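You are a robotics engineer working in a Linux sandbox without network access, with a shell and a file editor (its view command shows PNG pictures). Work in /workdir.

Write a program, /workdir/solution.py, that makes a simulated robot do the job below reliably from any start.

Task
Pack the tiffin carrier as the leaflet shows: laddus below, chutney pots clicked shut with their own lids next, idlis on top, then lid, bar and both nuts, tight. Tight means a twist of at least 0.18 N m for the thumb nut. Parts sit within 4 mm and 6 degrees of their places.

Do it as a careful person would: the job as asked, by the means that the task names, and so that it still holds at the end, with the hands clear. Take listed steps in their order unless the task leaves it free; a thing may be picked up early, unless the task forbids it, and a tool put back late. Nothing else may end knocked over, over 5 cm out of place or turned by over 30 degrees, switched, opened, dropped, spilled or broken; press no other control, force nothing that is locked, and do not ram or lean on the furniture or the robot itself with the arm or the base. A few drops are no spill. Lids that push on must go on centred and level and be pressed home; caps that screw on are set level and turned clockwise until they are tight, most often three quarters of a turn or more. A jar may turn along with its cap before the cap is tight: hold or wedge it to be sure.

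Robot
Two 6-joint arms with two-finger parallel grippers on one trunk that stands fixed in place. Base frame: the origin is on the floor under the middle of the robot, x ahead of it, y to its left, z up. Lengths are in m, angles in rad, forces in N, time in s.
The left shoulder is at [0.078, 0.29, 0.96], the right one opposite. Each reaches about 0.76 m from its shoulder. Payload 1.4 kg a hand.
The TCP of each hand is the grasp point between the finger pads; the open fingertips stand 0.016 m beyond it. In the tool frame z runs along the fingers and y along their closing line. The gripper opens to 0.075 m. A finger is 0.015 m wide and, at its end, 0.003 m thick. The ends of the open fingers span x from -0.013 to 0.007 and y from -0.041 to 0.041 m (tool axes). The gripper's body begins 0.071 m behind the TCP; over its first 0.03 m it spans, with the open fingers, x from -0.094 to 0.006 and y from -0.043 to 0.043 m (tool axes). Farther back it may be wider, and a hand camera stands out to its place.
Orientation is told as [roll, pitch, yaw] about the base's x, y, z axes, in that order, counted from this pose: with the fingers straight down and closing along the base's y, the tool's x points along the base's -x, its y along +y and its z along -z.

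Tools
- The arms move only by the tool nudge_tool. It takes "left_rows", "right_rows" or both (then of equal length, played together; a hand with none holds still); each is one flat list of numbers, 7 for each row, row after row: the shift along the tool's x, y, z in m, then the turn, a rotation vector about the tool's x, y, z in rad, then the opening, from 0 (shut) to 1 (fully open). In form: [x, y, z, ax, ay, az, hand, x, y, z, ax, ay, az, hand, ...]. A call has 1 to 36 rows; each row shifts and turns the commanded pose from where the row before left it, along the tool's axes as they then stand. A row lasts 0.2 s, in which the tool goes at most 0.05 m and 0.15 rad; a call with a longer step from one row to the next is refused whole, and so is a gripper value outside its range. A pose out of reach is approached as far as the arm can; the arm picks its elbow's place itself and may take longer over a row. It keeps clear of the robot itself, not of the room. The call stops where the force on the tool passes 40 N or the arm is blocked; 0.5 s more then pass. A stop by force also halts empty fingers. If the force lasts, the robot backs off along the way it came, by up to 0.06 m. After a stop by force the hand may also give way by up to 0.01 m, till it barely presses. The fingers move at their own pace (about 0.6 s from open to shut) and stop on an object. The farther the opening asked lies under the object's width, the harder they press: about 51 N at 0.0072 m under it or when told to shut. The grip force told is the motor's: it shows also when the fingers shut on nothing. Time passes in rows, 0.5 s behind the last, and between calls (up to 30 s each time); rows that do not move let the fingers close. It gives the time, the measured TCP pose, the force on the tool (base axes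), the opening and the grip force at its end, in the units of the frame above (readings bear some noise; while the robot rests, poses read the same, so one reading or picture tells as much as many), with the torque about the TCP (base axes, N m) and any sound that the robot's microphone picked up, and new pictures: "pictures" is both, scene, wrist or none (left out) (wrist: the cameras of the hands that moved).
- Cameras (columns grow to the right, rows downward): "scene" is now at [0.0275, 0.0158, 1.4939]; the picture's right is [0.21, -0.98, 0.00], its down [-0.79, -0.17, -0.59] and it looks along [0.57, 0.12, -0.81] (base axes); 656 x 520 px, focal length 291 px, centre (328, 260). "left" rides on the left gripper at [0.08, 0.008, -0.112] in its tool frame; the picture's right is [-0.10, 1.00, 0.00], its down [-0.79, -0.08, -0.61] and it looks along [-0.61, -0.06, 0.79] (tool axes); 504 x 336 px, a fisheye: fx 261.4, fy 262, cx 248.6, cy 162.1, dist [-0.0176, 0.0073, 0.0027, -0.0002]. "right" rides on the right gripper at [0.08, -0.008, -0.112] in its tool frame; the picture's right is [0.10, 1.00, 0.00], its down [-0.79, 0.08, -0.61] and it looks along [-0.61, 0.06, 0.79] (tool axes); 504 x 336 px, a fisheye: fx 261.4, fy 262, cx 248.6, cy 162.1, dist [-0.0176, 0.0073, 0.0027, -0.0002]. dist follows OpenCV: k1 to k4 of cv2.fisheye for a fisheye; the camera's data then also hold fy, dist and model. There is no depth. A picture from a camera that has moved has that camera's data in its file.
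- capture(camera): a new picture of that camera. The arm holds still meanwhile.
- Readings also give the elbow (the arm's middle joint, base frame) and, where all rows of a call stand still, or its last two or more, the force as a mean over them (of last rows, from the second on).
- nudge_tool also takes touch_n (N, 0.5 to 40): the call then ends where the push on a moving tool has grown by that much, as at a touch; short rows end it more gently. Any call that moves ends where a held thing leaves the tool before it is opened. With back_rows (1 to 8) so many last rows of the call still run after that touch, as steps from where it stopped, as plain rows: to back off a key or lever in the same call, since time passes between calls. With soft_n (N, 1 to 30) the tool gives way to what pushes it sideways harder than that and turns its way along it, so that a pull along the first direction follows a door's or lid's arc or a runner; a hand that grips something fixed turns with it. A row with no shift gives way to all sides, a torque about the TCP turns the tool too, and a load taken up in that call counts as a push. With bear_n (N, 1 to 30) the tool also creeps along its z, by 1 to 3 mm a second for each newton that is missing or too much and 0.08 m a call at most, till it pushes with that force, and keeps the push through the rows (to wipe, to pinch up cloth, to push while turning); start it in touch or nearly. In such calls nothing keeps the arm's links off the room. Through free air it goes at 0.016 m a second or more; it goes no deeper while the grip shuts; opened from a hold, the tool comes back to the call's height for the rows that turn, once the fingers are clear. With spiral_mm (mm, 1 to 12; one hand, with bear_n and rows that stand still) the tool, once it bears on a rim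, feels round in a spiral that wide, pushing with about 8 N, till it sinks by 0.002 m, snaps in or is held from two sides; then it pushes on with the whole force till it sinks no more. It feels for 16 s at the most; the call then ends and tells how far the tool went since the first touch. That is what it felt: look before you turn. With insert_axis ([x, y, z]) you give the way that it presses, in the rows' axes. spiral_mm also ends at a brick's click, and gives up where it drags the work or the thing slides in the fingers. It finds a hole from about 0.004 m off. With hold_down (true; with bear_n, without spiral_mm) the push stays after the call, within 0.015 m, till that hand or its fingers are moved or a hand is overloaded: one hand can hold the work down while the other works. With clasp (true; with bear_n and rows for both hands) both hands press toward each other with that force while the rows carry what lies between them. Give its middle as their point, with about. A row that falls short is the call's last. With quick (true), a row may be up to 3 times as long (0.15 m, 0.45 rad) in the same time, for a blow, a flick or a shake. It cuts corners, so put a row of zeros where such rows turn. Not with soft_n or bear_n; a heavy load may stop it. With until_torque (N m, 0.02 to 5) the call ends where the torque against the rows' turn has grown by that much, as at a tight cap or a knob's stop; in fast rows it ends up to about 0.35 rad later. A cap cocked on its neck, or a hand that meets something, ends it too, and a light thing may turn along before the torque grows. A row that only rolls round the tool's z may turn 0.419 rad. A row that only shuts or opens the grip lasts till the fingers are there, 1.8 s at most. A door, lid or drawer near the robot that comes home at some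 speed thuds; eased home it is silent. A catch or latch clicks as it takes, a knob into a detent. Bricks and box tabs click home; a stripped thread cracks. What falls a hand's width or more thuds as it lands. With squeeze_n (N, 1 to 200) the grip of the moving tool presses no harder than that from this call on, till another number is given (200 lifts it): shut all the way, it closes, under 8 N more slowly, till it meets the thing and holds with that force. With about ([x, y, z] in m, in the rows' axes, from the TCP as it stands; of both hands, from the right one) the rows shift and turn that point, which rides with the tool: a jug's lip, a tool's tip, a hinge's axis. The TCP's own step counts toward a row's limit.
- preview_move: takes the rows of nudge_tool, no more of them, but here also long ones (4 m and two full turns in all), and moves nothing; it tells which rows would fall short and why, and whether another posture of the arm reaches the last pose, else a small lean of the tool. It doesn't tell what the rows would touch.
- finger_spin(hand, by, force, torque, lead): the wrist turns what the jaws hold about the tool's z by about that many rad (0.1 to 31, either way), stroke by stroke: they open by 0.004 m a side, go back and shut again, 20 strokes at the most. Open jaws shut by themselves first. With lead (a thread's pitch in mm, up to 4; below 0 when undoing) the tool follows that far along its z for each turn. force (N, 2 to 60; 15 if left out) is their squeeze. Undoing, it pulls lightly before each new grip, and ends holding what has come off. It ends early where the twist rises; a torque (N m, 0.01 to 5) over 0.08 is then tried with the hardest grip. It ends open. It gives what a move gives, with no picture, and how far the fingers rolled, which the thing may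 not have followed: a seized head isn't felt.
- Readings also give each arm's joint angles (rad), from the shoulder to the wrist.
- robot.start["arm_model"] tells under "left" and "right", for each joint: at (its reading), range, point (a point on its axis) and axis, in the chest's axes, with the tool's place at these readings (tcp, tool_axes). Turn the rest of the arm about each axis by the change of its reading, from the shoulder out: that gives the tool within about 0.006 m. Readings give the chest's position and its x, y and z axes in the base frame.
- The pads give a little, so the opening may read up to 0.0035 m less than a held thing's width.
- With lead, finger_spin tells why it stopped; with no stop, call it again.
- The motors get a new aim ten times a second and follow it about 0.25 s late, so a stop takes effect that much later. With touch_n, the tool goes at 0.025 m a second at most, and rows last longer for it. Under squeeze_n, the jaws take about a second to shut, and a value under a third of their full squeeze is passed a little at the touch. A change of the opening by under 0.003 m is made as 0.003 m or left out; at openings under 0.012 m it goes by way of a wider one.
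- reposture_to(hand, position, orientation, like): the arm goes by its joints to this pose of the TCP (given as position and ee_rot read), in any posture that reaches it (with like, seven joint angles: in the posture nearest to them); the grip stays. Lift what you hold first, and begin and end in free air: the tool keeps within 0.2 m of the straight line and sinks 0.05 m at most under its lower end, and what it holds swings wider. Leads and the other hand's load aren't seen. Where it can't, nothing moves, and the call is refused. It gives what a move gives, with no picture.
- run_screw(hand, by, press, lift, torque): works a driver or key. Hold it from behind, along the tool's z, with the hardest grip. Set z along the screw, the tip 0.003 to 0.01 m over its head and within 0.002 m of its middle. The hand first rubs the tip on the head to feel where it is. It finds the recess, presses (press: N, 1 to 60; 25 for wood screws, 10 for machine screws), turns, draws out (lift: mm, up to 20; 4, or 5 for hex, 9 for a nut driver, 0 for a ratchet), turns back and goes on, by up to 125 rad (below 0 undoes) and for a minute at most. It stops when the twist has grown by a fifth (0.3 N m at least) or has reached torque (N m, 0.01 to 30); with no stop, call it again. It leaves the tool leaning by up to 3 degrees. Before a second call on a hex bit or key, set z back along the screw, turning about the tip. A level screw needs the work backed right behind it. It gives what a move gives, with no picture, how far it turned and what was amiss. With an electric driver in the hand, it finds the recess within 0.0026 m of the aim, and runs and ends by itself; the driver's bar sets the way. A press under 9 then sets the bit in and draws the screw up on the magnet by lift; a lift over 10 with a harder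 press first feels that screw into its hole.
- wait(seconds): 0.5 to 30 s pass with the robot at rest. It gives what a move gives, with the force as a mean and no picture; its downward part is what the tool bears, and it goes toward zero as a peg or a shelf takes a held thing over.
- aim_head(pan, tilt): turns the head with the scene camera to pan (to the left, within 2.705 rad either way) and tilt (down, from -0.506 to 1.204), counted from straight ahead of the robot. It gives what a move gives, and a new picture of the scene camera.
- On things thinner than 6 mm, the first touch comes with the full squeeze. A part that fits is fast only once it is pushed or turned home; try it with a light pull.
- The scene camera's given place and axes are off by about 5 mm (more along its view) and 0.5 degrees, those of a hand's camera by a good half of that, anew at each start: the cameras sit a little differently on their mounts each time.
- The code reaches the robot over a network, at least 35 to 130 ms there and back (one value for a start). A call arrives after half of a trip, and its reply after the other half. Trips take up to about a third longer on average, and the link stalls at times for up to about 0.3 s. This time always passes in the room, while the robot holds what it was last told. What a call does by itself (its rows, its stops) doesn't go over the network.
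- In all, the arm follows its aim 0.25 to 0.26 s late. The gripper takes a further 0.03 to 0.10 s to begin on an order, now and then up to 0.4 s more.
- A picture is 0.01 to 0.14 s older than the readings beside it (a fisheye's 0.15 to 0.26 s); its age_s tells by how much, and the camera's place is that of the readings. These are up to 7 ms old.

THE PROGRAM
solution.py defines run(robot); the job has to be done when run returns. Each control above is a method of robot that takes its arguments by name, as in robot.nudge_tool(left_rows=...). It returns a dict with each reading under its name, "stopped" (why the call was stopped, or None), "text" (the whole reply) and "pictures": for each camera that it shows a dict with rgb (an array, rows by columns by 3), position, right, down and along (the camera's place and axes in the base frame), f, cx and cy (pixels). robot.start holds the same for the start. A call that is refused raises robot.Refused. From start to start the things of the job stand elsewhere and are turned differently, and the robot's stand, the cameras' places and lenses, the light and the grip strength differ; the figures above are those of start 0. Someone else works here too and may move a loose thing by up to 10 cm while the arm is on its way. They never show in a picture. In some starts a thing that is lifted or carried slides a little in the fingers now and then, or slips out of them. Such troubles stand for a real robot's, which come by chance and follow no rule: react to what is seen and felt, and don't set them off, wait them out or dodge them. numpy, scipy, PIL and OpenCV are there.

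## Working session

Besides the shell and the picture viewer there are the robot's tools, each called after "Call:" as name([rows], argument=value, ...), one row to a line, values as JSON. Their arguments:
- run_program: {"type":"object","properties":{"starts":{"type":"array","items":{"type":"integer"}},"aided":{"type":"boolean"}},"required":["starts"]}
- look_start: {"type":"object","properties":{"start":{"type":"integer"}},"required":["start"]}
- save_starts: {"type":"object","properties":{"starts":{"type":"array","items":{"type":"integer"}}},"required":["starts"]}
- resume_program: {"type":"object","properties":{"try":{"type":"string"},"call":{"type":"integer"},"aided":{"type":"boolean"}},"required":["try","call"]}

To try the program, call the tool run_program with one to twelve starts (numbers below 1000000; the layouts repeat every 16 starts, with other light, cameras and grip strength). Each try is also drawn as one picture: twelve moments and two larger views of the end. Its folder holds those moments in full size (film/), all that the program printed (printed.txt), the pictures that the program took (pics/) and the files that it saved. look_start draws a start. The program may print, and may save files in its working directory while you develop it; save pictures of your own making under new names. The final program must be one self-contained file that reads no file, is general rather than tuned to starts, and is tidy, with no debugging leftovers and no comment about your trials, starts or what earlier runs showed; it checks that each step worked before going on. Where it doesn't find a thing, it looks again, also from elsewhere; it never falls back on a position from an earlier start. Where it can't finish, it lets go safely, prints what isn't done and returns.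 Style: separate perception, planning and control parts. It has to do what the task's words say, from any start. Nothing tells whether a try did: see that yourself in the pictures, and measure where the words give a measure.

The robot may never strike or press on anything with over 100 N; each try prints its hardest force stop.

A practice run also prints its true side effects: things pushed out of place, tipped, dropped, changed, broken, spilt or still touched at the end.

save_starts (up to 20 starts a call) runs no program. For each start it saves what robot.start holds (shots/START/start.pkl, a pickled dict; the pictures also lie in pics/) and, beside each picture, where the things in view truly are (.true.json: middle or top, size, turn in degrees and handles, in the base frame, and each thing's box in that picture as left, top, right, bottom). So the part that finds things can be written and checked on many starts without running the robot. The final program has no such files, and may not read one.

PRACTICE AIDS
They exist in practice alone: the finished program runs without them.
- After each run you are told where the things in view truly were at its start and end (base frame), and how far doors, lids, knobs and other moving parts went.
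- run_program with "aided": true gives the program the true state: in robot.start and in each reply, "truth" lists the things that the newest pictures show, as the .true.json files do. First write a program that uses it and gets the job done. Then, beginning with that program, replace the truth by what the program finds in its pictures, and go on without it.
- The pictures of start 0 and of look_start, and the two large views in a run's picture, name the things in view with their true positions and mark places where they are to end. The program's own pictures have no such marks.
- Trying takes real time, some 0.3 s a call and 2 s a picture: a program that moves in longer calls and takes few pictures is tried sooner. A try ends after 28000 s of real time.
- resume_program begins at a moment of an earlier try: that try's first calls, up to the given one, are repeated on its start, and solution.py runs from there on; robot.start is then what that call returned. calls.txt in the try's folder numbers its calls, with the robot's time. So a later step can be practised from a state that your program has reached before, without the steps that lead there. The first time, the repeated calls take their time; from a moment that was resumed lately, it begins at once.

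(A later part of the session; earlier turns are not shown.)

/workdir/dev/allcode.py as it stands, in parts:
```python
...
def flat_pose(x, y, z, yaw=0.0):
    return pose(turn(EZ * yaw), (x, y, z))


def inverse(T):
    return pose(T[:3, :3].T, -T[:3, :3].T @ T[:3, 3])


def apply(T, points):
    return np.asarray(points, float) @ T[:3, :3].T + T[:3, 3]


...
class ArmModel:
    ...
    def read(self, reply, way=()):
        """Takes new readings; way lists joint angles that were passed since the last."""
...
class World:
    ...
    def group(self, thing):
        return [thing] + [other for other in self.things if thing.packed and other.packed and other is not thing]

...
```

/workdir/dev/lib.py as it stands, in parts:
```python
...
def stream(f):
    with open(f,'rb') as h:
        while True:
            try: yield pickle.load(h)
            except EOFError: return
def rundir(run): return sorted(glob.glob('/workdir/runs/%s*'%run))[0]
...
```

```bash
cd /workdir && cat > dev/laddus.py <<'EOF'
# laddu offsets from the quarters' middles (mm), by step, from the truth of aided runs
exec(open('/workdir/dev/lib.py').read())
import re
for d in sorted(glob.glob('/workdir/runs/%s*'%sys.argv[1])):
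    steps=[(int(m.group(1)),int(m.group(2))) for m in re.finditer(r'\[(\d+)\] STEP (\d+)',open(d+'/log.txt').read())]
    last={}; out=[]; F=None
    for n,name,kw,r in stream(d+'/calls.pkl'):
        T=r.get('truth')
        if not T: continue
        f=[x for x in T if x['name']=='tiffin frame']
        if not f: continue
        F=flat_pose(*f[0]['centre'][:2],.74,np.radians(f[0]['yaw']))
        st=max([s for k,s in steps if k<n],default=0)
        for x in T:
            if x['name'] in ('laddu','idli'):
                p=apply(inverse(F),x['centre'])
                if np.hypot(*p[:2])<.05 and (p[2]<.0335 if x['name']=='laddu' else p[2]<.118):
                    key=(x['name'][0],*np.sign(p[:2]).astype(int)); off=(np.abs(p[:2])-.0228)*1e3
                    if key not in last or np.hypot(*(off-last[key]))>1.5:
                        out.append('%s%+d%+d@%d/%d(%.0f,%.0f,t%d)'%(*key,st,n,*off,x['tilt'])); last[key]=off
    print(d[-11:],' '.join(out))
EOF
export OMP_NUM_THREADS=1 OPENBLAS_NUM_THREADS=1; python3 dev/laddus.py 032; python3 dev/laddus.py 031
```

```text
032_start10 l+1+1@6/147(1,2,t0) l+1+1@6/149(-0,0,t1) l-1+1@7/175(-1,1,t2) l-1+1@7/180(3,-3,t16) l-1-1@8/201(-1,0,t1) l+1-1@9/221(1,-2,t2) i+1+1@16/451(2,1,t0) i-1+1@17/480(1,1,t0) i+1-1@18/507(0,-1,t0) i-1-1@19/530(-1,0,t0) l+1+1@22/705(1,-1,t5) i-1+1@26/1027(2,0,t0) i+1-1@26/1032(-2,-1,t0)
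032_start12 l+1+1@6/140(1,-1,t2) l-1+1@7/163(-1,0,t1) l-1+1@7/164(1,-1,t5) l-1-1@8/184(-0,0,t2) l+1-1@9/201(1,2,t1) i+1+1@16/426(2,-2,t0) i-1+1@17/452(-1,-1,t0) i+1-1@18/474(0,-3,t0) i-1-1@19/496(-0,-1,t0) l+1+1@22/652(0,-0,t3) i-1-1@24/870(1,-0,t0) i-1+1@24/870(1,-1,t0) l+1-1@25/883(-1,1,t4) l-1+1@25/884(3,-1,t7) l-1-1@25/890(1,-0,t2) l+1+1@26/922(-1,-2,t7) i+1-1@26/928(-0,-1,t0) i-1-1@26/930(0,1,t0) i-1+1@26/937(-0,-3,t0) l+1-1@26/950(-2,2,t9) l-1-1@26/957(3,0,t12) l-1+1@26/957(5,-1,t17) l+1+1@26/957(-4,-1,t15) l+1-1@26/966(-5,1,t15) i+1-1@26/984(-0,-3,t0)
032_start14 l+1+1@6/128(-1,-1,t1) l-1+1@7/149(1,0,t2) l-1+1@7/153(2,-2,t2) l-1-1@8/168(-1,2,t1) l+1-1@9/190(-0,0,t1) i+1+1@16/402(2,-1,t0) i-1+1@17/422(0,-1,t0) i+1-1@18/442(2,1,t0) i-1-1@19/464(-1,0,t0) l-1-1@22/555(1,0,t0) l+1+1@23/741(0,1,t1) l+1+1@25/779(-2,1,t3) l+1-1@25/786(-2,-1,t6) l-1+1@26/854(4,-2,t7) i-1+1@26/897(-1,-2,t0)
032_start15 l+1+1@6/181(-1,-3,t1) l+1+1@6/183(0,-1,t1) l-1+1@7/207(1,-0,t1) l-1-1@8/228(-1,-1,t2) l+1-1@9/247(0,-0,t2) i+1+1@16/474(-2,0,t0) i-1+1@17/501(0,-0,t0) i+1-1@18/521(2,1,t0) i-1-1@19/544(-2,0,t0) l-1+1@22/697(0,1,t1) i-1+1@22/729(-1,1,t0) l+1+1@23/806(2,-2,t3) l+1+1@23/809(-1,-1,t3) i-1+1@23/809(0,-0,t0) l+1-1@23/809(-1,1,t3) l+1+1@25/943(1,-1,t3) l+1-1@25/943(0,-0,t3) l-1+1@25/962(-2,-0,t6) l-1-1@25/962(-2,-1,t4) l+1-1@26/1005(1,1,t3) l+1+1@26/1113(3,-2,t7) l-1+1@26/1164(-1,2,t7) l-1-1@26/1164(-2,-2,t5) l+1+1@26/1169(1,-1,t7)
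032_start21 l-1-1@6/141(-0,0,t1) l+1-1@7/163(0,-0,t1) l+1-1@7/168(3,-3,t14) l+1+1@8/186(-1,-1,t1) l-1+1@9/208(0,-0,t1) l-1-1@9/211(1,-2,t6) i-1-1@16/405(2,1,t0) i+1-1@17/425(-1,2,t0) i-1+1@18/452(2,-1,t0) i+1+1@19/474(-0,-1,t0) l-1-1@23/683(-1,-1,t5) l-1-1@26/888(1,-1,t5) l-1-1@26/900(0,-0,t5)
032_start23 l+1+1@6/126(1,-2,t1) l+1+1@6/131(-0,-0,t1) l-1+1@7/152(0,1,t1) l-1+1@7/154(2,2,t1) l+1-1@8/173(-1,-2,t2) l+1-1@8/178(-1,-6,t3) l-1-1@9/210(-0,-0,t1) l+1-1@9/212(-3,6,t37) i+1+1@16/405(2,-1,t0) i-1+1@17/427(1,1,t0) i+1-1@18/449(1,-1,t0) i-1-1@19/468(-1,-0,t0) l-1-1@26/881(-1,1,t4) i-1+1@26/881(2,-0,t0) i+1-1@26/901(1,0,t0) i+1+1@26/910(0,-2,t0) l-1-1@26/916(-1,-1,t5) i-1+1@26/921(1,1,t0) i+1-1@26/923(1,-1,t0) i+1+1@26/924(0,-0,t0) l-1+1@26/926(0,2,t6) l+1+1@26/930(-0,1,t6) l+1-1@26/937(-1,5,t30) i+1+1@26/962(2,-2,t0)
032_start32 l+1+1@6/134(2,0,t3) l+1+1@6/135(1,2,t3) l+1+1@6/138(3,1,t9) l-1+1@7/156(2,-2,t1) l-1+1@7/160(2,1,t1) l+1-1@8/177(-1,2,t0) l+1-1@8/180(0,-0,t1) l-1-1@9/206(0,-3,t2) l-1-1@9/209(-1,-1,t2) i-1-1@16/424(-0,0,t0) i+1+1@17/451(-0,0,t0) i+1-1@18/484(1,-1,t0) i-1+1@19/505(1,-3,t0) i-1+1@22/639(0,-1,t0) i-1-1@22/639(1,-1,t0) l-1-1@23/788(1,-2,t3) l+1+1@23/794(1,1,t4) l+1-1@23/806(-2,-2,t7) l+1+1@23/815(-1,1,t7) l-1+1@23/815(3,2,t11) l+1-1@23/815(-4,-2,t15) l-1-1@23/815(3,-3,t11) l+1+1@23/831(-3,3,t13) l-1-1@23/831(5,-4,t17) l+1-1@23/849(-5,-4,t20) l+1+1@23/857(-5,3,t19) l-1-1@23/865(7,-5,t25) l+1+1@23/898(-4,6,t22) l-1+1@26/991(5,4,t15) i-1+1@26/1000(1,-3,t0) i-1-1@26/1000(-0,0,t0) l+1+1@26/1002(-5,7,t24) l-1-1@26/1002(9,-5,t29) i-1+1@26/1008(1,-1,t0) l+1+1@26/1010(-4,8,t23) i-1+1@26/1011(2,-2,t1) i-1-1@26/1015(1,0,t1) i+1-1@26/1015(-1,-1,t1) l+1-1@26/1016(-4,-5,t21) l+1+1@26/1019(-4,6,t22) l-1+1@26/1019(9,-4,t33) l+1-1@26/1020(-4,-3,t21) l-1-1@26/1020(8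,-3,t32) l-1-1@26/1036(10,-5,t33) l-1+1@26/1062(10,-5,t32)
032_start41 l-1+1@6/129(2,-1,t1) l+1+1@7/153(-1,-2,t1) l-1-1@8/186(-2,-0,t0) l+1-1@9/208(0,0,t3)
032_start42 l+1+1@6/140(-1,-1,t1) l-1+1@7/167(1,0,t1) l+1-1@8/190(-1,-0,t1) l-1-1@9/212(2,-4,t1) l-1-1@9/213(1,-0,t1) i+1+1@16/428(1,-0,t0) i-1+1@17/456(0,-0,t0) i-1-1@18/476(1,-1,t0) i+1-1@19/500(-1,1,t0) i+1+1@23/707(-0,0,t0) i+1+1@26/945(1,-0,t0) i+1+1@26/952(0,1,t0) l+1+1@26/956(0,1,t4) i+1+1@26/984(1,-0,t0) i+1+1@26/985(0,1,t0)
032_start44 l+1+1@6/133(-1,-2,t0) l-1+1@7/154(1,-1,t1) l-1-1@8/177(-2,1,t1) l+1-1@9/197(-0,-1,t3) i+1+1@16/419(2,-0,t0) i-1+1@17/442(0,1,t0) i+1+1@18/460(2,-3,t0) i+1-1@18/460(0,6,t1) i-1+1@18/463(-1,-1,t0) i+1-1@18/473(0,-0,t0) i-1-1@19/491(-0,2,t0) i-1-1@22/588(1,0,t0) l+1+1@23/770(-2,0,t0) i+1+1@24/846(1,-1,t0) i-1+1@24/846(1,-1,t0) l-1-1@25/858(-0,0,t3) l+1+1@25/858(-3,-1,t4) l-1+1@25/859(3,0,t3) l+1-1@25/866(-3,-2,t7) i-1-1@25/875(-0,1,t0) i+1+1@26/897(2,-3,t0) l+1-1@26/897(-4,-1,t10) l+1+1@26/900(-5,-2,t10) l-1-1@26/906(2,1,t10) l-1+1@26/938(4,-1,t10) l+1-1@26/955(-2,-1,t11) l-1+1@26/958(3,0,t10)
032_start46 l+1+1@6/138(0,-1,t1) l-1+1@7/158(1,-1,t2) l-1-1@8/180(0,1,t2) l+1-1@9/196(0,-0,t1) i+1+1@16/390(0,1,t0) i-1+1@17/410(-1,0,t0) i+1-1@18/432(1,-1,t0) i-1-1@19/452(-0,0,t0) l-1+1@23/652(-1,0,t1) i+1+1@23/660(1,-0,t0) l+1-1@25/755(-1,1,t5) l-1+1@25/762(1,0,t4) l-1-1@25/763(2,0,t5) l+1+1@25/763(-1,-0,t5) l+1-1@26/809(-3,-0,t9) l-1+1@26/842(3,-0,t8)
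032_start47 l+1+1@6/134(0,-1,t1) l-1+1@7/150(4,-4,t0) l-1+1@7/160(3,-2,t1) l-1+1@7/163(2,-1,t2) l+1-1@8/189(-2,3,t0) l+1-1@8/192(-2,1,t0) l-1-1@9/212(2,1,t2) i+1+1@16/432(1,0,t0) i+1-1@17/458(1,-1,t0) i-1+1@18/481(-1,1,t0) i-1-1@19/499(0,1,t0) i+1-1@22/597(3,-2,t0) l+1+1@22/675(2,-2,t3) i+1+1@22/675(2,-1,t0) i+1-1@22/737(1,-1,t0) l+1+1@22/788(1,-1,t3) i+1+1@22/788(1,0,t0) l-1+1@26/981(1,-3,t8) l+1-1@26/1016(-0,1,t3) l-1-1@26/1016(-0,2,t4) i-1+1@26/1066(-2,2,t0) l-1+1@26/1066(-0,-2,t7) l+1-1@26/1068(1,-1,t3) i+1-1@26/1068(2,-2,t0) l-1-1@26/1069(-1,-0,t4) l+1+1@26/1078(3,0,t3) i+1+1@26/1112(3,0,t0)
031_start19 l-1-1@6/159(-0,-2,t1) l-1-1@6/161(0,-0,t1) l+1-1@7/182(-1,2,t2) l+1+1@8/205(1,0,t1) l-1+1@9/227(-0,0,t1) l-1-1@12/320(0,2,t5) i-1-1@16/439(2,-0,t0) i+1-1@17/468(-0,0,t0) i+1+1@18/493(-1,-0,t0) i-1+1@19/517(2,-1,t0) i-1+1@23/827(1,1,t0) l+1-1@23/827(-0,0,t3) i-1-1@23/827(1,-2,t0) l+1+1@26/887(0,1,t0) i-1+1@26/887(2,-1,t0) l+1-1@26/890(-1,-2,t3) i-1-1@26/903(2,-0,t0) l+1-1@26/904(-2,1,t3)
031_start20 l+1+1@6/137(1,-1,t0) l-1+1@7/158(-0,0,t5) l+1-1@8/182(1,0,t1) l-1-1@9/201(0,-0,t1) l+1+1@13/350(0,-3,t8) l-1+1@15/410(1,-0,t2) i+1+1@16/445(2,1,t0) i-1+1@17/473(0,-0,t0) i+1-1@18/495(1,0,t0) i-1-1@19/516(-0,0,t0) l+1+1@24/825(-1,-2,t8) l+1+1@26/957(1,-2,t9) i+1-1@26/1029(-1,1,t0)
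031_start33 l+1+1@6/144(-2,0,t1) l-1+1@7/161(2,-3,t1) l+1-1@8/180(-1,0,t2) l-1-1@9/201(1,1,t1) i+1+1@16/398(0,-1,t0) i-1+1@17/419(1,-0,t0) i-1-1@18/439(1,-0,t0) i+1-1@19/459(-1,0,t0) l-1+1@22/546(1,-1,t4) i+1+1@22/546(2,-2,t0) l+1+1@22/546(0,-0,t4) i-1+1@22/546(0,1,t0) l-1-1@22/546(1,-1,t1) l+1-1@23/659(-0,-1,t2) i-1+1@23/661(1,-1,t0) i+1+1@26/826(0,-1,t0) l+1+1@26/826(-1,1,t5)
031_start34 l+1+1@6/135(1,-4,t1) l+1+1@6/137(2,-1,t1) l-1+1@7/158(2,0,t1) l-1-1@8/180(-1,-1,t2) l+1-1@9/197(-0,-0,t1) i+1+1@16/391(1,-0,t0) i-1+1@17/412(-0,1,t0) i+1-1@18/431(1,-0,t0) i-1-1@19/460(-0,-1,t0) l-1-1@22/637(1,-2,t1) l+1+1@22/637(1,1,t1) l+1-1@23/676(1,-2,t1) l-1+1@23/711(1,2,t2) l+1+1@23/711(2,0,t2) l-1+1@25/791(3,1,t3) l+1+1@25/791(0,1,t4) l+1-1@25/791(-1,-1,t4) i-1-1@25/808(-2,-0,t0) i-1-1@26/866(-0,-1,t0) l-1+1@26/866(4,2,t6) i-1-1@26/908(-1,-0,t0)
031_start36 l-1-1@6/157(0,-2,t0) l+1-1@7/179(-0,1,t1) l+1+1@8/202(-1,-1,t1) l-1+1@9/220(1,-0,t1) i+1-1@16/437(1,-0,t0) i-1-1@17/459(0,0,t0) i-1+1@18/483(-1,-1,t0) i+1+1@19/507(-0,1,t0) l-1-1@23/729(0,0,t1) l+1-1@24/825(-1,3,t3) l+1+1@25/844(0,-3,t1) l-1-1@25/860(-1,0,t5) l-1+1@25/860(-1,-1,t6) l+1+1@26/894(2,-2,t6) l+1-1@26/900(1,1,t4) l+1-1@26/980(1,3,t4) i-1+1@26/981(-2,0,t0)
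031_start38 l+1+1@6/143(0,0,t1) l-1+1@7/164(1,3,t1) l-1+1@7/165(2,1,t1) l+1-1@8/183(1,-2,t1) l-1-1@9/204(-0,-2,t2) l-1-1@9/206(0,0,t2) l+1+1@9/208(-1,2,t4) i+1+1@16/405(2,-1,t0) i-1+1@17/435(2,3,t0) i+1-1@18/459(1,1,t0) i-1-1@19/483(1,-0,t0) l-1+1@23/709(3,-0,t0) i-1+1@23/709(4,2,t0) i+1+1@23/709(-0,-1,t0) l-1-1@25/849(3,-0,t2) l+1+1@25/849(-3,2,t9) l-1+1@25/850(5,1,t5)
031_start40 l-1+1@6/149(1,-1,t1) l-1+1@6/151(1,1,t1) l-1+1@6/154(6,-4,t22) l+1+1@7/173(1,-0,t0) l-1+1@7/175(5,2,t12) l-1-1@8/194(-4,-2,t1) l+1-1@9/216(2,-3,t1) l+1-1@9/220(1,-1,t2) l-1-1@11/273(-3,0,t1) i+1+1@16/444(2,1,t0) i-1+1@17/473(-0,1,t0) i+1-1@18/496(1,-1,t0) i-1-1@19/518(-1,1,t0) i-1+1@22/635(-1,2,t0) i-1+1@22/636(-0,1,t0) l+1-1@22/643(-0,0,t7) i-1+1@22/645(-1,2,t0) l+1+1@22/652(0,-2,t5) l-1-1@22/662(-1,1,t7) l-1+1@22/662(5,1,t15) l+1-1@22/679(-1,2,t12) i+1+1@22/698(4,0,t0) l+1+1@23/736(-1,-3,t12) l-1-1@25/857(-0,3,t15) l-1+1@26/859(6,-1,t18) i-1-1@26/860(-3,-0,t0) l+1-1@26/874(-3,3,t20) l-1-1@26/917(2,4,t19) i+1+1@26/922(2,1,t0) l-1+1@26/922(7,-2,t24) l+1-1@26/932(-5,5,t27) i-1-1@26/944(-1,-1,t0) l+1+1@26/946(-3,-3,t16) i-1-1@26/948(-2,1,t0) i+1+1@26/953(4,0,t0) l-1+1@26/986(8,-4,t27)
031_start43 l-1-1@6/128(1,-0,t3) l+1-1@7/149(0,1,t1) l-1+1@8/170(1,-1,t1) l+1+1@9/191(-3,-0,t1) i-1-1@16/390(2,1,t0) i+1-1@17/411(0,1,t0) i-1+1@18/433(-0,-1,t0) i+1+1@19/455(1,-0,t0) i-1-1@22/597(0,1,t0) i-1-1@22/617(1,0,t0) l-1-1@26/879(1,-2,t12) l-1-1@26/887(-0,-1,t12) l-1+1@26/899(-0,-1,t6) l+1+1@26/905(-1,-0,t6)
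031_start45 l+1+1@6/136(-3,-2,t1) l+1+1@6/137(-2,-0,t1) l-1+1@7/165(0,1,t0) l-1-1@8/190(1,-4,t2) l-1-1@8/191(2,-2,t4) l+1-1@9/210(-1,-1,t0) l+1-1@9/214(-1,-3,t6) l+1-1@9/218(-0,-0,t7) l+1-1@9/220(-1,-2,t8) l+1-1@9/247(-2,2,t3) l+1-1@9/251(-0,-0,t3) l+1+1@10/285(1,0,t2) i+1+1@16/476(1,-2,t0) i-1+1@17/502(-2,-1,t0) i+1-1@18/523(3,1,t0) i-1-1@19/559(-1,3,t0) i-1-1@26/982(-1,1,t0) l+1+1@26/982(-0,1,t1) i+1+1@26/983(-0,-1,t0) l-1-1@26/984(2,-3,t4) i-1+1@26/985(-3,1,t0) l+1-1@26/996(-2,-1,t4) i-1-1@26/998(-1,3,t0) l-1+1@26/1001(1,2,t4) i-1+1@26/1032(-2,-1,t0) i+1-1@26/1032(1,1,t0) i+1+1@26/1046(-1,-2,t0) l-1-1@26/1051(3,-2,t5) i-1-1@26/1053(-1,1,t0) i-1+1@26/1053(-3,1,t0)
031_start48 l+1+1@6/129(1,-3,t0) l+1+1@6/136(0,1,t1) l+1+1@6/140(3,-1,t11) l-1+1@7/161(3,-2,t1) l-1+1@7/163(1,0,t1) l-1+1@7/170(3,-2,t8) l+1-1@8/193(-1,-5,t1) l+1-1@9/218(-2,-3,t2) l-1-1@9/219(1,-3,t2) l-1-1@9/220(0,-1,t2) i-1-1@16/444(0,1,t0) i+1-1@17/465(0,-2,t0) i+1+1@18/492(1,0,t0) i-1+1@19/513(-1,0,t0) l+1+1@22/624(1,-0,t12) l+1-1@22/624(-1,-4,t4) l-1-1@22/624(-1,1,t0) l+1+1@22/683(2,-1,t12) l+1-1@22/732(-2,-3,t3) l+1+1@23/810(2,2,t11) l-1+1@23/810(2,0,t4) l+1-1@23/810(-1,-5,t8) i-1-1@23/810(0,-2,t0) l-1-1@23/810(-1,-2,t8) l-1+1@23/818(3,2,t11) l-1-1@23/818(-1,-4,t16) l+1+1@23/819(2,4,t16) l-1+1@23/850(4,5,t17) l+1+1@23/859(0,5,t16) l+1-1@23/859(-3,-4,t9) l+1+1@23/870(-1,6,t18) i+1+1@23/870(-0,1,t0) l-1+1@23/870(5,3,t17) l-1-1@23/879(1,-4,t19) l+1+1@23/896(-2,8,t21) l+1-1@23/897(-5,-5,t14) l+1+1@23/908(-4,8,t24) l-1-1@23/908(4,-4,t24) i-1+1@23/908(1,2,t0)
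031_start56 l+1+1@6/157(-0,0,t1) l-1+1@7/180(2,0,t1) l+1-1@8/201(0,-2,t1) l-1-1@9/231(-1,-1,t2) i+1+1@16/478(2,1,t0) l+1-1@16/478(2,-3,t9) i-1+1@17/501(0,2,t0) i+1-1@18/522(1,-1,t0) i-1-1@19/546(-1,1,t1) l-1-1@26/965(-3,-0,t1) i-1-1@26/967(-1,-1,t0) l+1+1@26/1002(1,-0,t3)
031_start61 l+1+1@6/139(0,-1,t2) l-1+1@7/157(-0,-0,t1) l-1+1@7/160(1,-2,t6) l-1-1@8/190(-1,0,t1) l+1-1@9/214(-0,-2,t1) i+1+1@16/433(3,-1,t0) i-1+1@17/456(1,1,t0) i+1-1@18/480(1,0,t0) i-1-1@19/505(-1,0,t0) l+1-1@20/537(0,1,t5) l-1-1@22/637(-1,2,t1) l+1-1@23/731(1,-0,t5) i-1+1@26/912(1,0,t1) l+1-1@26/915(-0,0,t9) l-1+1@26/916(2,-4,t12) i-1+1@26/916(0,1,t0) l-1-1@26/919(1,2,t6)
```

View /workdir/start0/pics/000_scene.png

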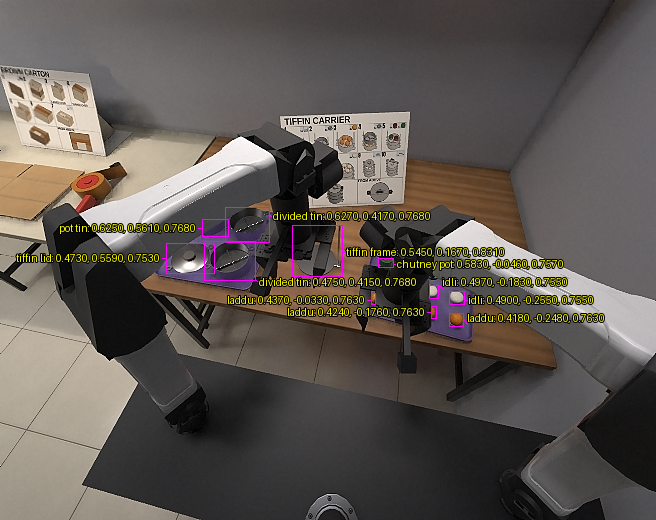

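```bash
cd /workdir && cat > dev/framemove.py <<'EOF'
exec(open('/workdir/dev/lib.py').read())
import re
d=rundir(sys.argv[1]); a,b=int(sys.argv[2]),int(sys.argv[3]); last=None
for n,name,kw,r in stream(d+'/calls.pkl'):
    T=r.get('truth')
    if not T or not a<=n<=b: continue
    f=[x for x in T if x['name']=='tiffin frame']
    if not f: continue
    F=flat_pose(*f[0]['centre'][:2],.74,np.radians(f[0]['yaw']))
    L=[]
    for x in T:
        if x['name']=='laddu':
            p=apply(inverse(F),x['centre']); L.append('(%+.0f,%+.0f)'%tuple((p[:2]-np.sign(p[:2])*.0228)*1e3))
    s=('%s yaw %s tilt %s'%(np.round(np.array(f[0]['centre'])*1e3),f[0]['yaw'],f[0]['tilt']),' '.join(L))
    if s!=last: print(n,name[:5],list(kw)[0][:1],*s)
    last=s
EOF
python3 dev/framemove.py 032_start32 770 905 | head -70; awk -F'[][]' '$2>=795 && $2<=835' runs/032_start32/log.txt | cut -c1-170 | grep -v pulse
```

```text
770 captu c [408. 103. 831.] yaw -43.0 tilt 0 (+2,+0) (-1,+1) (+0,+1) (+0,+2)
775 nudge r [408. 103. 831.] yaw -43.0 tilt 0 (+2,+0) (-1,+1) (-1,+1) (+0,+2)
788 nudge r [408. 103. 831.] yaw -43.0 tilt 0 (+2,+0) (-1,+1) (-1,+1) (-1,+2)
794 nudge r [408. 103. 831.] yaw -43.0 tilt 0 (+1,+1) (-1,+1) (-1,+1) (-1,+2)
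806 nudge l [408. 103. 831.] yaw -43.0 tilt 0 (+1,+1) (-2,+2) (-2,+2) (-1,+2)
807 nudge l [408. 103. 831.] yaw -43.0 tilt 0 (-0,+1) (-3,+1) (-3,+2) (-2,+2)
815 nudge l [408. 103. 831.] yaw -43.0 tilt 0 (-1,+1) (-3,+2) (-4,+2) (-3,+3)
823 nudge l [408. 103. 831.] yaw -43.0 tilt 0 (-2,+2) (-5,+2) (-5,+2) (-4,+3)
831 nudge l [408. 103. 831.] yaw -43.0 tilt 0 (-3,+3) (-5,+2) (-5,+2) (-5,+4)
840 nudge l [408. 103. 831.] yaw -43.0 tilt 0 (-4,+2) (-5,+2) (-5,+2) (-5,+4)
848 nudge l [408. 103. 831.] yaw -43.0 tilt 0 (-4,+2) (-5,+2) (-4,+3) (-5,+4)
849 nudge l [408. 103. 831.] yaw -43.0 tilt 0 (-4,+3) (-5,+2) (-5,+4) (-5,+5)
857 nudge l [408. 103. 831.] yaw -43.0 tilt 0 (-5,+3) (-5,+2) (-5,+4) (-5,+5)
865 nudge l [408. 103. 831.] yaw -43.0 tilt 0 (-5,+3) (-5,+2) (-5,+4) (-7,+5)
883 nudge l [408. 103. 831.] yaw -43.0 tilt 0 (-4,+4) (-5,+2) (-5,+4) (-8,+5)
891 nudge l [408. 103. 831.] yaw -43.0 tilt 0 (-4,+4) (-5,+2) (-4,+4) (-8,+5)
892 nudge l [408. 103. 831.] yaw -43.0 tilt 0 (-5,+5) (-5,+2) (-5,+4) (-8,+5)
897 nudge l [408. 103. 831.] yaw -43.0 tilt 0 (-4,+4) (-4,+3) (-4,+4) (-8,+5)
898 nudge l [408. 103. 831.] yaw -43.0 tilt 0 (-4,+6) (-4,+3) (-4,+4) (-8,+5)
[795] look r cam 0.1mm 0.04deg tra:100 bar:90 nut:88 nut:72(0.0,0.0) lid:72
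[798]   move r 6 [448.  56. 964.] err [1.2 1.4 2.3] 0.5deg dq [ 1.  1. -8. -1.  1.  0.] bend 0.69 F [0.1, -0.3, -0.6] w 37.1
[799]   move r 22 [ 213. -300. 1004.] err [ 2.9 -0.5  3.8] 0.6deg dq [ -0.   4. -20.   7.   2.  -5.] bend 1.69 F [-1.1, 0.3, 0.6] w 37.1
[802]   move l 26 [451.  52. 970.] err [ 0.  -0.7 -1.3] 0.3deg dq [  0.   9. -11.   7.  -3.  -0.] bend 0.55 F [-1.6, 0.9, -1.4] w 36.7
[803] look l cam 0.7mm 0.08deg tra:100 bar:65(1.6,0.4) nut:98(2.1,0.4) nut:72(2.1,0.4) lid:84(1.6,0.4)
[804]   move l 7 [454.  53. 937.] err [ 0.5 -0.2 -0.3] 0.3deg dq [-0.  4. -6.  3. -0.  5.] bend 0.67 F [3.0, -1.4, 0.5] w 36.7
[805] look l cam 0.5mm 0.03deg tra:100 bar:78 nut:100 nut:61(1.3,0.5) lid:73
[807]   spin -2.70 of -2.70 err [ 1.2  2.3 -1.6] twist 0.20 w 24.5 ['167.8', '173.1']
[810]   spin 2.70 of 2.70 err [-0.3  0.6 -0.8] twist -0.18 w 37.7 ['167.8', '172.7']
[812] look l cam 0.5mm 0.03deg tra:100 bar:73 nut:96(0.9,0.2) nut:74 lid:72
[815]   spin -2.65 of -2.65 err [ 1.9  1.7 -1.7] twist 0.17 w 24.8 ['168.0', '172.5']
[818]   spin 2.65 of 2.65 err [-0.7  0.3 -0.8] twist -0.24 w 36.7 ['168.0', '172.1']
[820] look l cam 0.4mm 0.02deg tra:100 bar:74 nut:98 nut:70 lid:70
[823]   spin -2.70 of -2.70 err [ 0.7 -0.8 -1.8] twist 0.21 w 24.8 ['168.1', '172.1']
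[826]   spin 2.70 of 2.70 err [-0.4  0.2 -0.2] twist -0.20 w 36.7 ['168.1', '171.7']
[828] look l cam 0.3mm 0.02deg tra:100 bar:74(1.4,0.2) nut:98(1.4,0.2) nut:67(1.6,0.2) lid:76(1.2,0.1)
[831]   spin -2.71 of -2.70 err [ 1.9 -0.2 -1.8] twist 0.22 w 24.8 ['168.2', '171.5']
[834]   spin 2.61 of 2.61 err [-0.4 -0.1 -0.2] twist -0.20 w 37.1 ['168.2', '171.1']
```

```bash
cd /workdir && cat > dev/rock.py <<'EOF'
# mean laddu drift (world axes, mm) per phase of the nut work
exec(open('/workdir/dev/lib.py').read())
import re
for d in sorted(glob.glob('/workdir/runs/%s*'%sys.argv[1])):
    log=open(d+'/log.txt').read()
    steps=[(int(m.group(1)),int(m.group(2))) for m in re.finditer(r'\[(\d+)\] STEP (\d+)',log)]
    end=[int(m.group(1)) for m in re.finditer(r'\[(\d+)\] CHECKPOINT 26',log)] or [1e9]
    spins={int(m.group(1)):np.array(m.group(2).split(),float) for m in re.finditer(r'\[(\d+)\]   spin -[\d.]+ of -2[\d.]+ err \[([^\]]*)\]',log)}
    last={}; acc={}; errs={}; F=None; tilt={}
    for n,name,kw,r in stream(d+'/calls.pkl'):
        if n>end[0]: break
        st=max([s for k,s in steps if k<n],default=0); hand=list(kw)[0][0] if name=='nudge_tool' else None
        if n in spins: errs.setdefault((st,hand),[]).append(spins[n])
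        T=r.get('truth')
        if not T: continue
        f=[x for x in T if x['name']=='tiffin frame']
        if not f: continue
        F=flat_pose(*f[0]['centre'][:2],.74,np.radians(f[0]['yaw'])); tilt[st]=max(tilt.get(st,0),f[0]['tilt'])
        for x in T:
            if x['name']=='laddu':
                p=apply(inverse(F),x['centre'])
                if np.hypot(*p[:2])<.05 and p[2]<.0335:
                    key=tuple(np.sign(p[:2]))
                    if key in last and st>=10: acc[max(st,21)]=acc.get(max(st,21),0)+(F[:3,:3]@(p-last[key]))[:2]*1e3/4
                    last[key]=p
    if F is not None: print(d[-11:],'F',np.round(F[:2,3]*1e3),' '.join('%d:(%.1f,%.1f)t%d'%(k,*v,tilt[k] if k in tilt else 0) for k,v in acc.items()),'|',' '.join('%d%s%d(%.1f,%.1f,%.1f)'%(*k,len(v),*np.mean(v,0)) for k,v in errs.items() if len(v)>2))
EOF
python3 dev/rock.py 032; python3 dev/rock.py 031
```

```text
032_start10 F [315.  32.] 21:(0.0,0.0)t0 22:(-0.0,-0.0)t0 23:(-0.0,-0.8)t0 24:(0.0,1.0)t0 25:(0.0,0.0)t0 26:(0.0,-0.3)t0 | 
032_start12 F [360.  57.] 21:(0.0,0.0)t0 22:(0.0,1.0)t0 23:(-0.2,0.0)t0 24:(-0.3,-0.0)t0 25:(-0.5,0.7)t0 26:(-2.3,1.9)t0 | 22r12(-1.9,0.2,-2.1) 23r14(-3.4,1.4,-2.0)
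032_start14 F [318.  -3.] 21:(-0.0,-0.2)t0 22:(0.0,1.0)t0 23:(1.0,0.0)t0 24:(-0.5,0.0)t0 25:(-1.5,1.0)t0 26:(-0.0,-0.8)t0 | 
032_start15 F [325. 108.] 21:(0.3,-0.0)t0 22:(0.8,-0.0)t0 23:(-1.5,-0.0)t0 24:(0.2,0.0)t0 25:(1.5,-1.5)t0 26:(0.5,0.3)t0 | 
032_start21 F [368. -53.] 21:(-0.0,0.2)t0 22:(0.0,0.0)t0 23:(-0.1,-0.0)t0 24:(0.0,0.0)t0 25:(0.0,-0.3)t0 26:(0.7,0.3)t0 | 
032_start23 F [365.  30.] 21:(0.8,-0.5)t0 22:(-0.8,-0.2)t0 23:(0.0,0.0)t0 24:(0.0,0.0)t0 25:(0.2,-0.0)t0 26:(1.3,0.9)t0 | 
032_start32 F [406.  99.] 21:(-0.0,0.0)t0 22:(-0.2,-0.8)t0 23:(-2.0,7.5)t0 24:(0.0,0.0)t0 25:(0.0,0.0)t0 26:(-2.9,-0.0)t1 | 23l15(1.4,0.1,-1.6)
032_start41 F [323.  69.] 21:(0.2,0.0)t0 | 
032_start42 F [318.  33.] 21:(0.0,-0.2)t0 22:(0.5,0.0)t0 23:(-0.0,0.7)t0 24:(0.2,0.0)t0 25:(0.0,-0.3)t0 26:(1.0,-0.0)t0 | 
032_start44 F [364.  57.] 21:(0.0,0.0)t0 22:(0.5,0.7)t0 23:(-0.5,0.0)t0 24:(0.0,0.0)t0 25:(-2.2,1.5)t0 26:(0.2,0.2)t0 | 22r10(-1.7,2.3,-2.3) 23r15(-3.8,2.7,-2.1) 25r4(-0.9,0.8,-2.0)
032_start46 F [316.  -3.] 21:(0.3,-0.3)t0 22:(0.0,0.0)t0 23:(0.7,-0.3)t0 24:(-0.5,-0.2)t0 25:(-2.0,2.0)t0 26:(-0.0,0.7)t0 | 
032_start47 F [322. 112.] 21:(0.3,-0.0)t0 22:(0.8,-0.0)t0 23:(-0.0,-0.2)t0 24:(0.0,0.2)t0 25:(0.0,0.0)t0 26:(1.3,-0.8)t0 | 
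031_start19 F [366. -53.] 21:(0.3,0.5)t0 22:(0.0,0.0)t0 23:(-0.8,-0.0)t0 24:(0.0,0.0)t0 25:(0.0,-0.5)t0 26:(0.6,-0.2)t0 | 
031_start20 F [368. -37.] 21:(-0.3,-0.0)t0 22:(-0.3,0.0)t0 23:(0.0,-0.3)t0 24:(0.0,1.0)t0 25:(0.3,-0.8)t0 26:(0.8,0.2)t0 | 
031_start33 F [272.  65.] 21:(0.8,0.0)t0 22:(0.3,0.0)t0 23:(-0.0,0.5)t0 24:(0.0,0.0)t0 25:(1.0,0.0)t0 26:(-0.0,0.0)t0 | 22r5(0.3,0.5,-1.1) 23r9(0.6,-0.1,-1.1) 24r5(-0.8,0.7,-1.2)
031_start34 F [365. -16.] 21:(0.3,0.5)t0 22:(0.3,0.8)t0 23:(0.5,-0.7)t0 24:(-0.5,-0.0)t0 25:(-1.2,1.0)t0 26:(-0.3,0.5)t0 | 
031_start36 F [353. -37.] 21:(0.0,0.0)t0 22:(0.0,0.0)t0 23:(0.5,0.0)t0 24:(0.5,0.2)t0 25:(-1.0,1.3)t0 26:(-0.8,0.0)t0 | 
031_start38 F [401. -59.] 21:(0.0,0.0)t0 22:(0.1,0.3)t0 23:(0.2,-0.0)t0 24:(-0.5,0.5)t0 25:(-0.7,1.0)t0 26:(-0.7,0.0)t0 | 22r10(-0.3,-1.7,-1.0) 23r13(-2.0,2.8,-1.1) 25r3(0.2,-0.7,-0.9)
031_start40 F [337. -28.] 21:(-0.2,-0.0)t0 22:(-3.0,-0.4)t0 23:(-0.2,-0.3)t0 24:(0.0,0.0)t0 25:(-0.7,-0.5)t1 26:(-2.0,-0.2)t1 | 
031_start43 F [318.  71.] 21:(0.2,0.0)t0 22:(0.3,1.0)t0 23:(-0.5,-0.3)t0 24:(-0.3,-0.0)t0 25:(-0.8,-0.0)t0 26:(-0.5,0.3)t0 | 22r12(-1.1,1.1,-1.6) 23r12(-2.0,1.4,-1.5) 24r3(-2.6,2.0,-1.3)
031_start45 F [318. 118.] 21:(0.0,0.3)t0 22:(-0.0,-0.3)t0 23:(-0.2,0.5)t0 24:(-0.2,-0.0)t0 25:(0.0,0.0)t0 26:(0.1,0.2)t0 | 
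031_start48 F [412. 103.] 21:(0.3,0.3)t0 22:(-0.3,-0.7)t0 23:(0.9,7.8)t0 24:(-0.2,0.2)t0 25:(-0.0,-1.0)t0 26:(-0.5,0.8)t0 | 23l13(2.3,2.9,-1.7)
031_start56 F [365. -25.] 21:(-0.0,-0.5)t0 22:(0.0,0.0)t0 23:(0.0,0.0)t0 24:(0.0,0.0)t0 25:(0.8,-0.2)t0 26:(0.3,0.0)t0 | 
031_start61 F [319. 118.] 21:(-0.0,-0.3)t0 22:(0.0,-0.3)t0 23:(1.0,0.5)t0 24:(0.0,0.0)t0 25:(-0.2,-0.0)t0 26:(-2.4,-0.0)t1 | 
```

```bash
cd /workdir && ls pics runs | head -40; ls runs/001*/pics runs/002*/pics 2>/dev/null | head -60; ls dev | tr '\n' ' '; grep -n "0323\|FOOD_RING" -r dev/*.py | grep -v allcode | grep -v sol_v1 | head
```

```text
pics:

runs:
002_start1
003_start1
004_start1
005_start1
006_start0
007_start0
007_start6
008_start6
009_start6
010_start6
011_start1
011_start11
011_start6
012_start11
013_start0
013_start1
013_start11
013_start6
014_start0
015_start0
016_start0
016_start1
016_start11
016_start6
017_start2
017_start3
017_start4
017_start5
017_start7
017_start8
018_start2
019_start2
020_start2
021_start2
022_start2
022_start3
022_start4
runs/002_start1/pics:
000_left.json
000_left.png
000_right.json
000_right.png
000_scene.json
000_scene.png
__pycache__ a.png allcode.py base0.py base1.py base2.py c2.pkl cal1.py cal2.py cal3.py cam0.py col.py coll.py coll2.py coll3.py coll4.py dims.py dips.py ears.py ears2.py edge0.py entry.py ev.py ex1.py ex2.py ex3.py fake.py feas.py fhold.py fing.py food.py food2.py food3.py food4.py framemove.py frames.py handview.py harness.py idli.py jolt.py jolts.py kin0.py laddus.py lay.py layers.py lib.py mont.py moved.py nutep.py nutoff.py nutplay.py nutplay2.py nutturn.py nutvar.py nutview.py nz.py old_allcode.py opengap.py ov.py oz.py pair0.py pair1.py pair2.py pnp1.py potrel.py push0.py q.py q2.py rect.py replay.py rings.py rock.py rz.py seq.py sheet.py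 short.py slides.py sol_v1.py stiff.py strokes.py sub.py synth.py t1.py t2.py t3.py t4.py trial.py turns.py twists.py tz.py unused.py v.png v1.png zoom.py dev/idli.py:12:    for place in FOOD_RING * heading((np.arange(4) + 0.5) * np.pi / 2):
dev/t2.py:3:places=FOOD_RING*heading((np.arange(4)+.5)*np.pi/2)
```

```bash
cd /workdir && cat dev/rect.py | head -40; for r in 002_start1 003_start1 004_start1; do echo $r; ls runs/$r runs/$r/pics | tr '\n' ' '; echo; done; cat src/a_geometry.py | sed -n 1,170p
```

```text
import sys; sys.path.insert(0,'/workdir/dev')
from kin0 import *; from cam0 import *
def rect(cam,z,x0=0.15,x1=0.85,y0=-0.65,y1=0.75,res=0.001):
    xs=np.arange(x1,x0,-res); ys=np.arange(y1,y0,-res)
    X=np.stack([*np.meshgrid(xs,ys,indexing='ij'),np.full((len(xs),len(ys)),z)],-1); uv=cam.proj(X).astype(np.float32)
    return cv2.remap(cam.rgb[...,::-1].copy(),uv[...,0],uv[...,1],cv2.INTER_CUBIC)
if __name__=='__main__':
    L=pickle.load(open('runs/005_start1/log.pkl','rb'))
    cam=Cam(L[5][2]['pictures']['scene']); im=rect(cam,0.752)
    b,g,r=[im[...,i].astype(float) for i in range(3)]
    m=((b-g)>0.18*b).astype(np.uint8)
    for c in cv2.findContours(cv2.morphologyEx(m,cv2.MORPH_CLOSE,np.ones((9,9))),0,1)[0]:
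        if cv2.contourArea(c)>20000:
            (u,v),wh,a=cv2.minAreaRect(c); print(0.85-v/1000,0.75-u/1000,wh,a)
    cv2.imwrite('dev/v.png',im)
002_start1
runs/002_start1: pics  runs/002_start1/pics: 000_left.json 000_left.png 000_right.json 000_right.png 000_scene.json 000_scene.png 
003_start1
runs/003_start1: calls.txt film film.png log.pkl pics printed.txt solution.py  runs/003_start1/pics: 000_left.json 000_left.png 000_right.json 000_right.png 000_scene.json 000_scene.png 004_scene.json 004_scene.png 006_left.json 006_left.png 007_left.json 007_left.png 007_scene.json 007_scene.png 008_left.json 008_left.png 010_left.json 010_left.png 011_left.json 011_left.png 014_left.json 014_left.png 015_left.json 015_left.png 017_left.json 017_left.png 019_right.json 019_right.png 021_right.json 021_right.png 022_right.json 022_right.png 023_right.json 023_right.png 024_right.json 024_right.png 026_right.json 026_right.png 
004_start1
runs/004_start1: calls.txt film film.png log.pkl pics printed.txt solution.py  runs/004_start1/pics: 000_left.json 000_left.png 000_right.json 000_right.png 000_scene.json 000_scene.png 006_scene.json 006_scene.png 007_left.json 007_left.png 008_left.json 008_left.png 009_left.json 009_left.png 011_left.json 011_left.png 012_left.json 012_left.png 013_left.json 013_left.png 015_left.json 015_left.png 016_left.json 016_left.png 017_left.json 017_left.png 019_left.json 019_left.png 020_left.json 020_left.png 023_left.json 023_left.png 026_left.json 026_left.png 027_left.json 027_left.png 028_left.json 028_left.png 030_left.json 030_left.png 089_right.json 089_right.png 091_right.json 091_right.png 092_right.json 092_right.png 093_right.json 093_right.png 095_right.json 095_right.png 096_right.json 096_right.png 098_right.json 098_right.png 099_right.json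 099_right.png 100_right.json 100_right.png 102_right.json 102_right.png 103_right.json 103_right.png 105_right.json 105_right.png 106_right.json 106_right.png 107_right.json 107_right.png 108_right.json 108_right.png 110_right.json 110_right.png 
"""Packs the tiffin carrier as its leaflet shows.

The parts are found by fitting their outlines to the pictures, which also calibrates the
two soft arms. The file runs from the bottom up: geometry, arm model, parts, perception,
planning, control, handling, and the steps of the leaflet. The entry point is run(robot).
"""

import cv2
import numpy as np
from scipy import ndimage
from scipy.spatial.transform import Rotation


class Setback(Exception):
    """Something did not go as planned; the step may be tried again."""


class Missing(Setback):
    """A thing is not where it was thought to be."""

    def __init__(self, thing):
        super().__init__(f"the {thing} is not to be seen")
        self.thing = thing


class Stopped(Setback):
    """The robot ended a move early."""


# =====================================================================================
# Geometry helpers. A pose is a 4 x 4 matrix; lengths are in m, angles in rad.
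# =====================================================================================

EX, EY, EZ = np.eye(3)
FINGERS_DOWN = np.diag([-1.0, 1.0, -1.0])


def unit(v):
    v = np.asarray(v, float)
    return v / (np.linalg.norm(v, axis=-1, keepdims=True) + 1e-12)


def wrap(angle, period=2 * np.pi):
    return (angle + period / 2) % period - period / 2


def heading(angle):
    angle = np.asarray(angle, float)
    return np.stack([np.cos(angle), np.sin(angle), np.zeros_like(angle)], -1)


def bearing(v):
    return float(np.arctan2(v[1], v[0]))


def skew(v):
    return np.array([[0.0, -v[2], v[1]], [v[2], 0.0, -v[0]], [-v[1], v[0], 0.0]])


def turn(vector):
    """Rotation matrix of a rotation vector."""
    return cv2.Rodrigues(np.asarray(vector, float).reshape(3, 1))[0]


def turn_vector(R):
    """Rotation vector of a rotation matrix."""
    s = np.array([R[2, 1] - R[1, 2], R[0, 2] - R[2, 0], R[1, 0] - R[0, 1]]) / 2
    sine, cosine = np.linalg.norm(s), (R[0, 0] + R[1, 1] + R[2, 2] - 1) / 2
    if cosine < -0.9:
        return Rotation.from_matrix(R).as_rotvec()
    return s * (np.arctan2(sine, cosine) / sine) if sine > 1e-9 else s


def orthonormal(M):
    U, _, V = np.linalg.svd(M)
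    return U @ V


def pose(R=None, p=None):
    T = np.eye(4)
    if R is not None:
        T[:3, :3] = R
    if p is not None:
        T[:3, 3] = p
    return T


def flat_pose(x, y, z, yaw=0.0):
    return pose(turn(EZ * yaw), (x, y, z))


def inverse(T):
    return pose(T[:3, :3].T, -T[:3, :3].T @ T[:3, 3])


def apply(T, points):
    return np.asarray(points, float) @ T[:3, :3].T + T[:3, 3]


def shifted(T, by):
    return pose(T[:3, :3], T[:3, 3] + by)


def yaw_of(T):
    return bearing(T[:3, 0])


def lean_of(T):
    return float(np.arccos(np.clip(T[2, 2], -1, 1)))


def small_move(x):
    """Pose of a small move, given as shift and rotation vector."""
    return pose(turn(x[3:6]), x[:3])


def move_of(T):
    return np.r_[T[:3, 3], turn_vector(T[:3, :3])]


def adjoint(T):
    """Carries a small move from the frame T into its parent frame."""
    A = np.zeros((6, 6))
    A[:3, :3] = A[3:, 3:] = T[:3, :3]
    A[:3, 3:] = skew(T[:3, 3]) @ T[:3, :3]
    return A


def gap(A, B):
    """Distance and angle between two poses."""
    return (float(np.linalg.norm(A[:3, 3] - B[:3, 3])),
            float(np.linalg.norm(turn_vector(A[:3, :3].T @ B[:3, :3]))))


def turned_about(T, point, vector):
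    R = turn(vector)
    return pose(R, point - R @ point) @ T


def about(axis, angles):
    """Stack of rotations about one of the coordinate axes."""
    angles = np.asarray(angles, float)
    R = np.zeros(angles.shape + (3, 3))
    i, j = (axis + 1) % 3, (axis + 2) % 3
    R[..., axis, axis] = 1
    R[..., i, i] = R[..., j, j] = np.cos(angles)
    R[..., j, i] = np.sin(angles)
    R[..., i, j] = -R[..., j, i]
    return R


def hand_pose(c):
    """Hand poses from rows of x, y, z, roll, pitch, yaw; at zero angles the fingers point down."""
    c = np.asarray(c, float)
    T = np.zeros(c.shape[:-1] + (4, 4))
    T[..., :3, :3] = about(2, c[..., 5]) @ about(1, c[..., 4]) @ about(0, c[..., 3]) @ FINGERS_DOWN
    T[..., :3, 3] = c[..., :3]
    T[..., 3, 3] = 1
    return T


def hand_coordinates(T):
    return np.r_[T[:3, 3], Rotation.from_matrix(T[:3, :3] @ FINGERS_DOWN).as_euler("xyz")]


def grid(*axes):
    """All combinations of the given values, one in each row."""
    return np.stack(np.meshgrid(*axes, indexing="ij"), -1).reshape(-1, len(axes)).astype(float)
```

```bash
cd /workdir && python3 - <<'EOF'
import cv2,glob,numpy as np
fs=sorted(glob.glob('runs/003_start1/pics/*_left.png'))+sorted(glob.glob('runs/004_start1/pics/0[012]*_left.png'))
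ims=[]
for f in fs[:24]:
    im=cv2.rotate(cv2.imread(f),cv2.ROTATE_180); im=cv2.resize(im,(252,168),interpolation=cv2.INTER_AREA); cv2.putText(im,f[5:8]+' '+f.split('/')[-1][:3],(3,14),0,.5,(0,255,255),1); ims.append(im)
while len(ims)%5: ims.append(ims[0]*0)
cv2.imwrite('dev/v.png',np.vstack([np.hstack(ims[i:i+5]) for i in range(0,len(ims),5)]))
EOF
```

```text
(no output)
```

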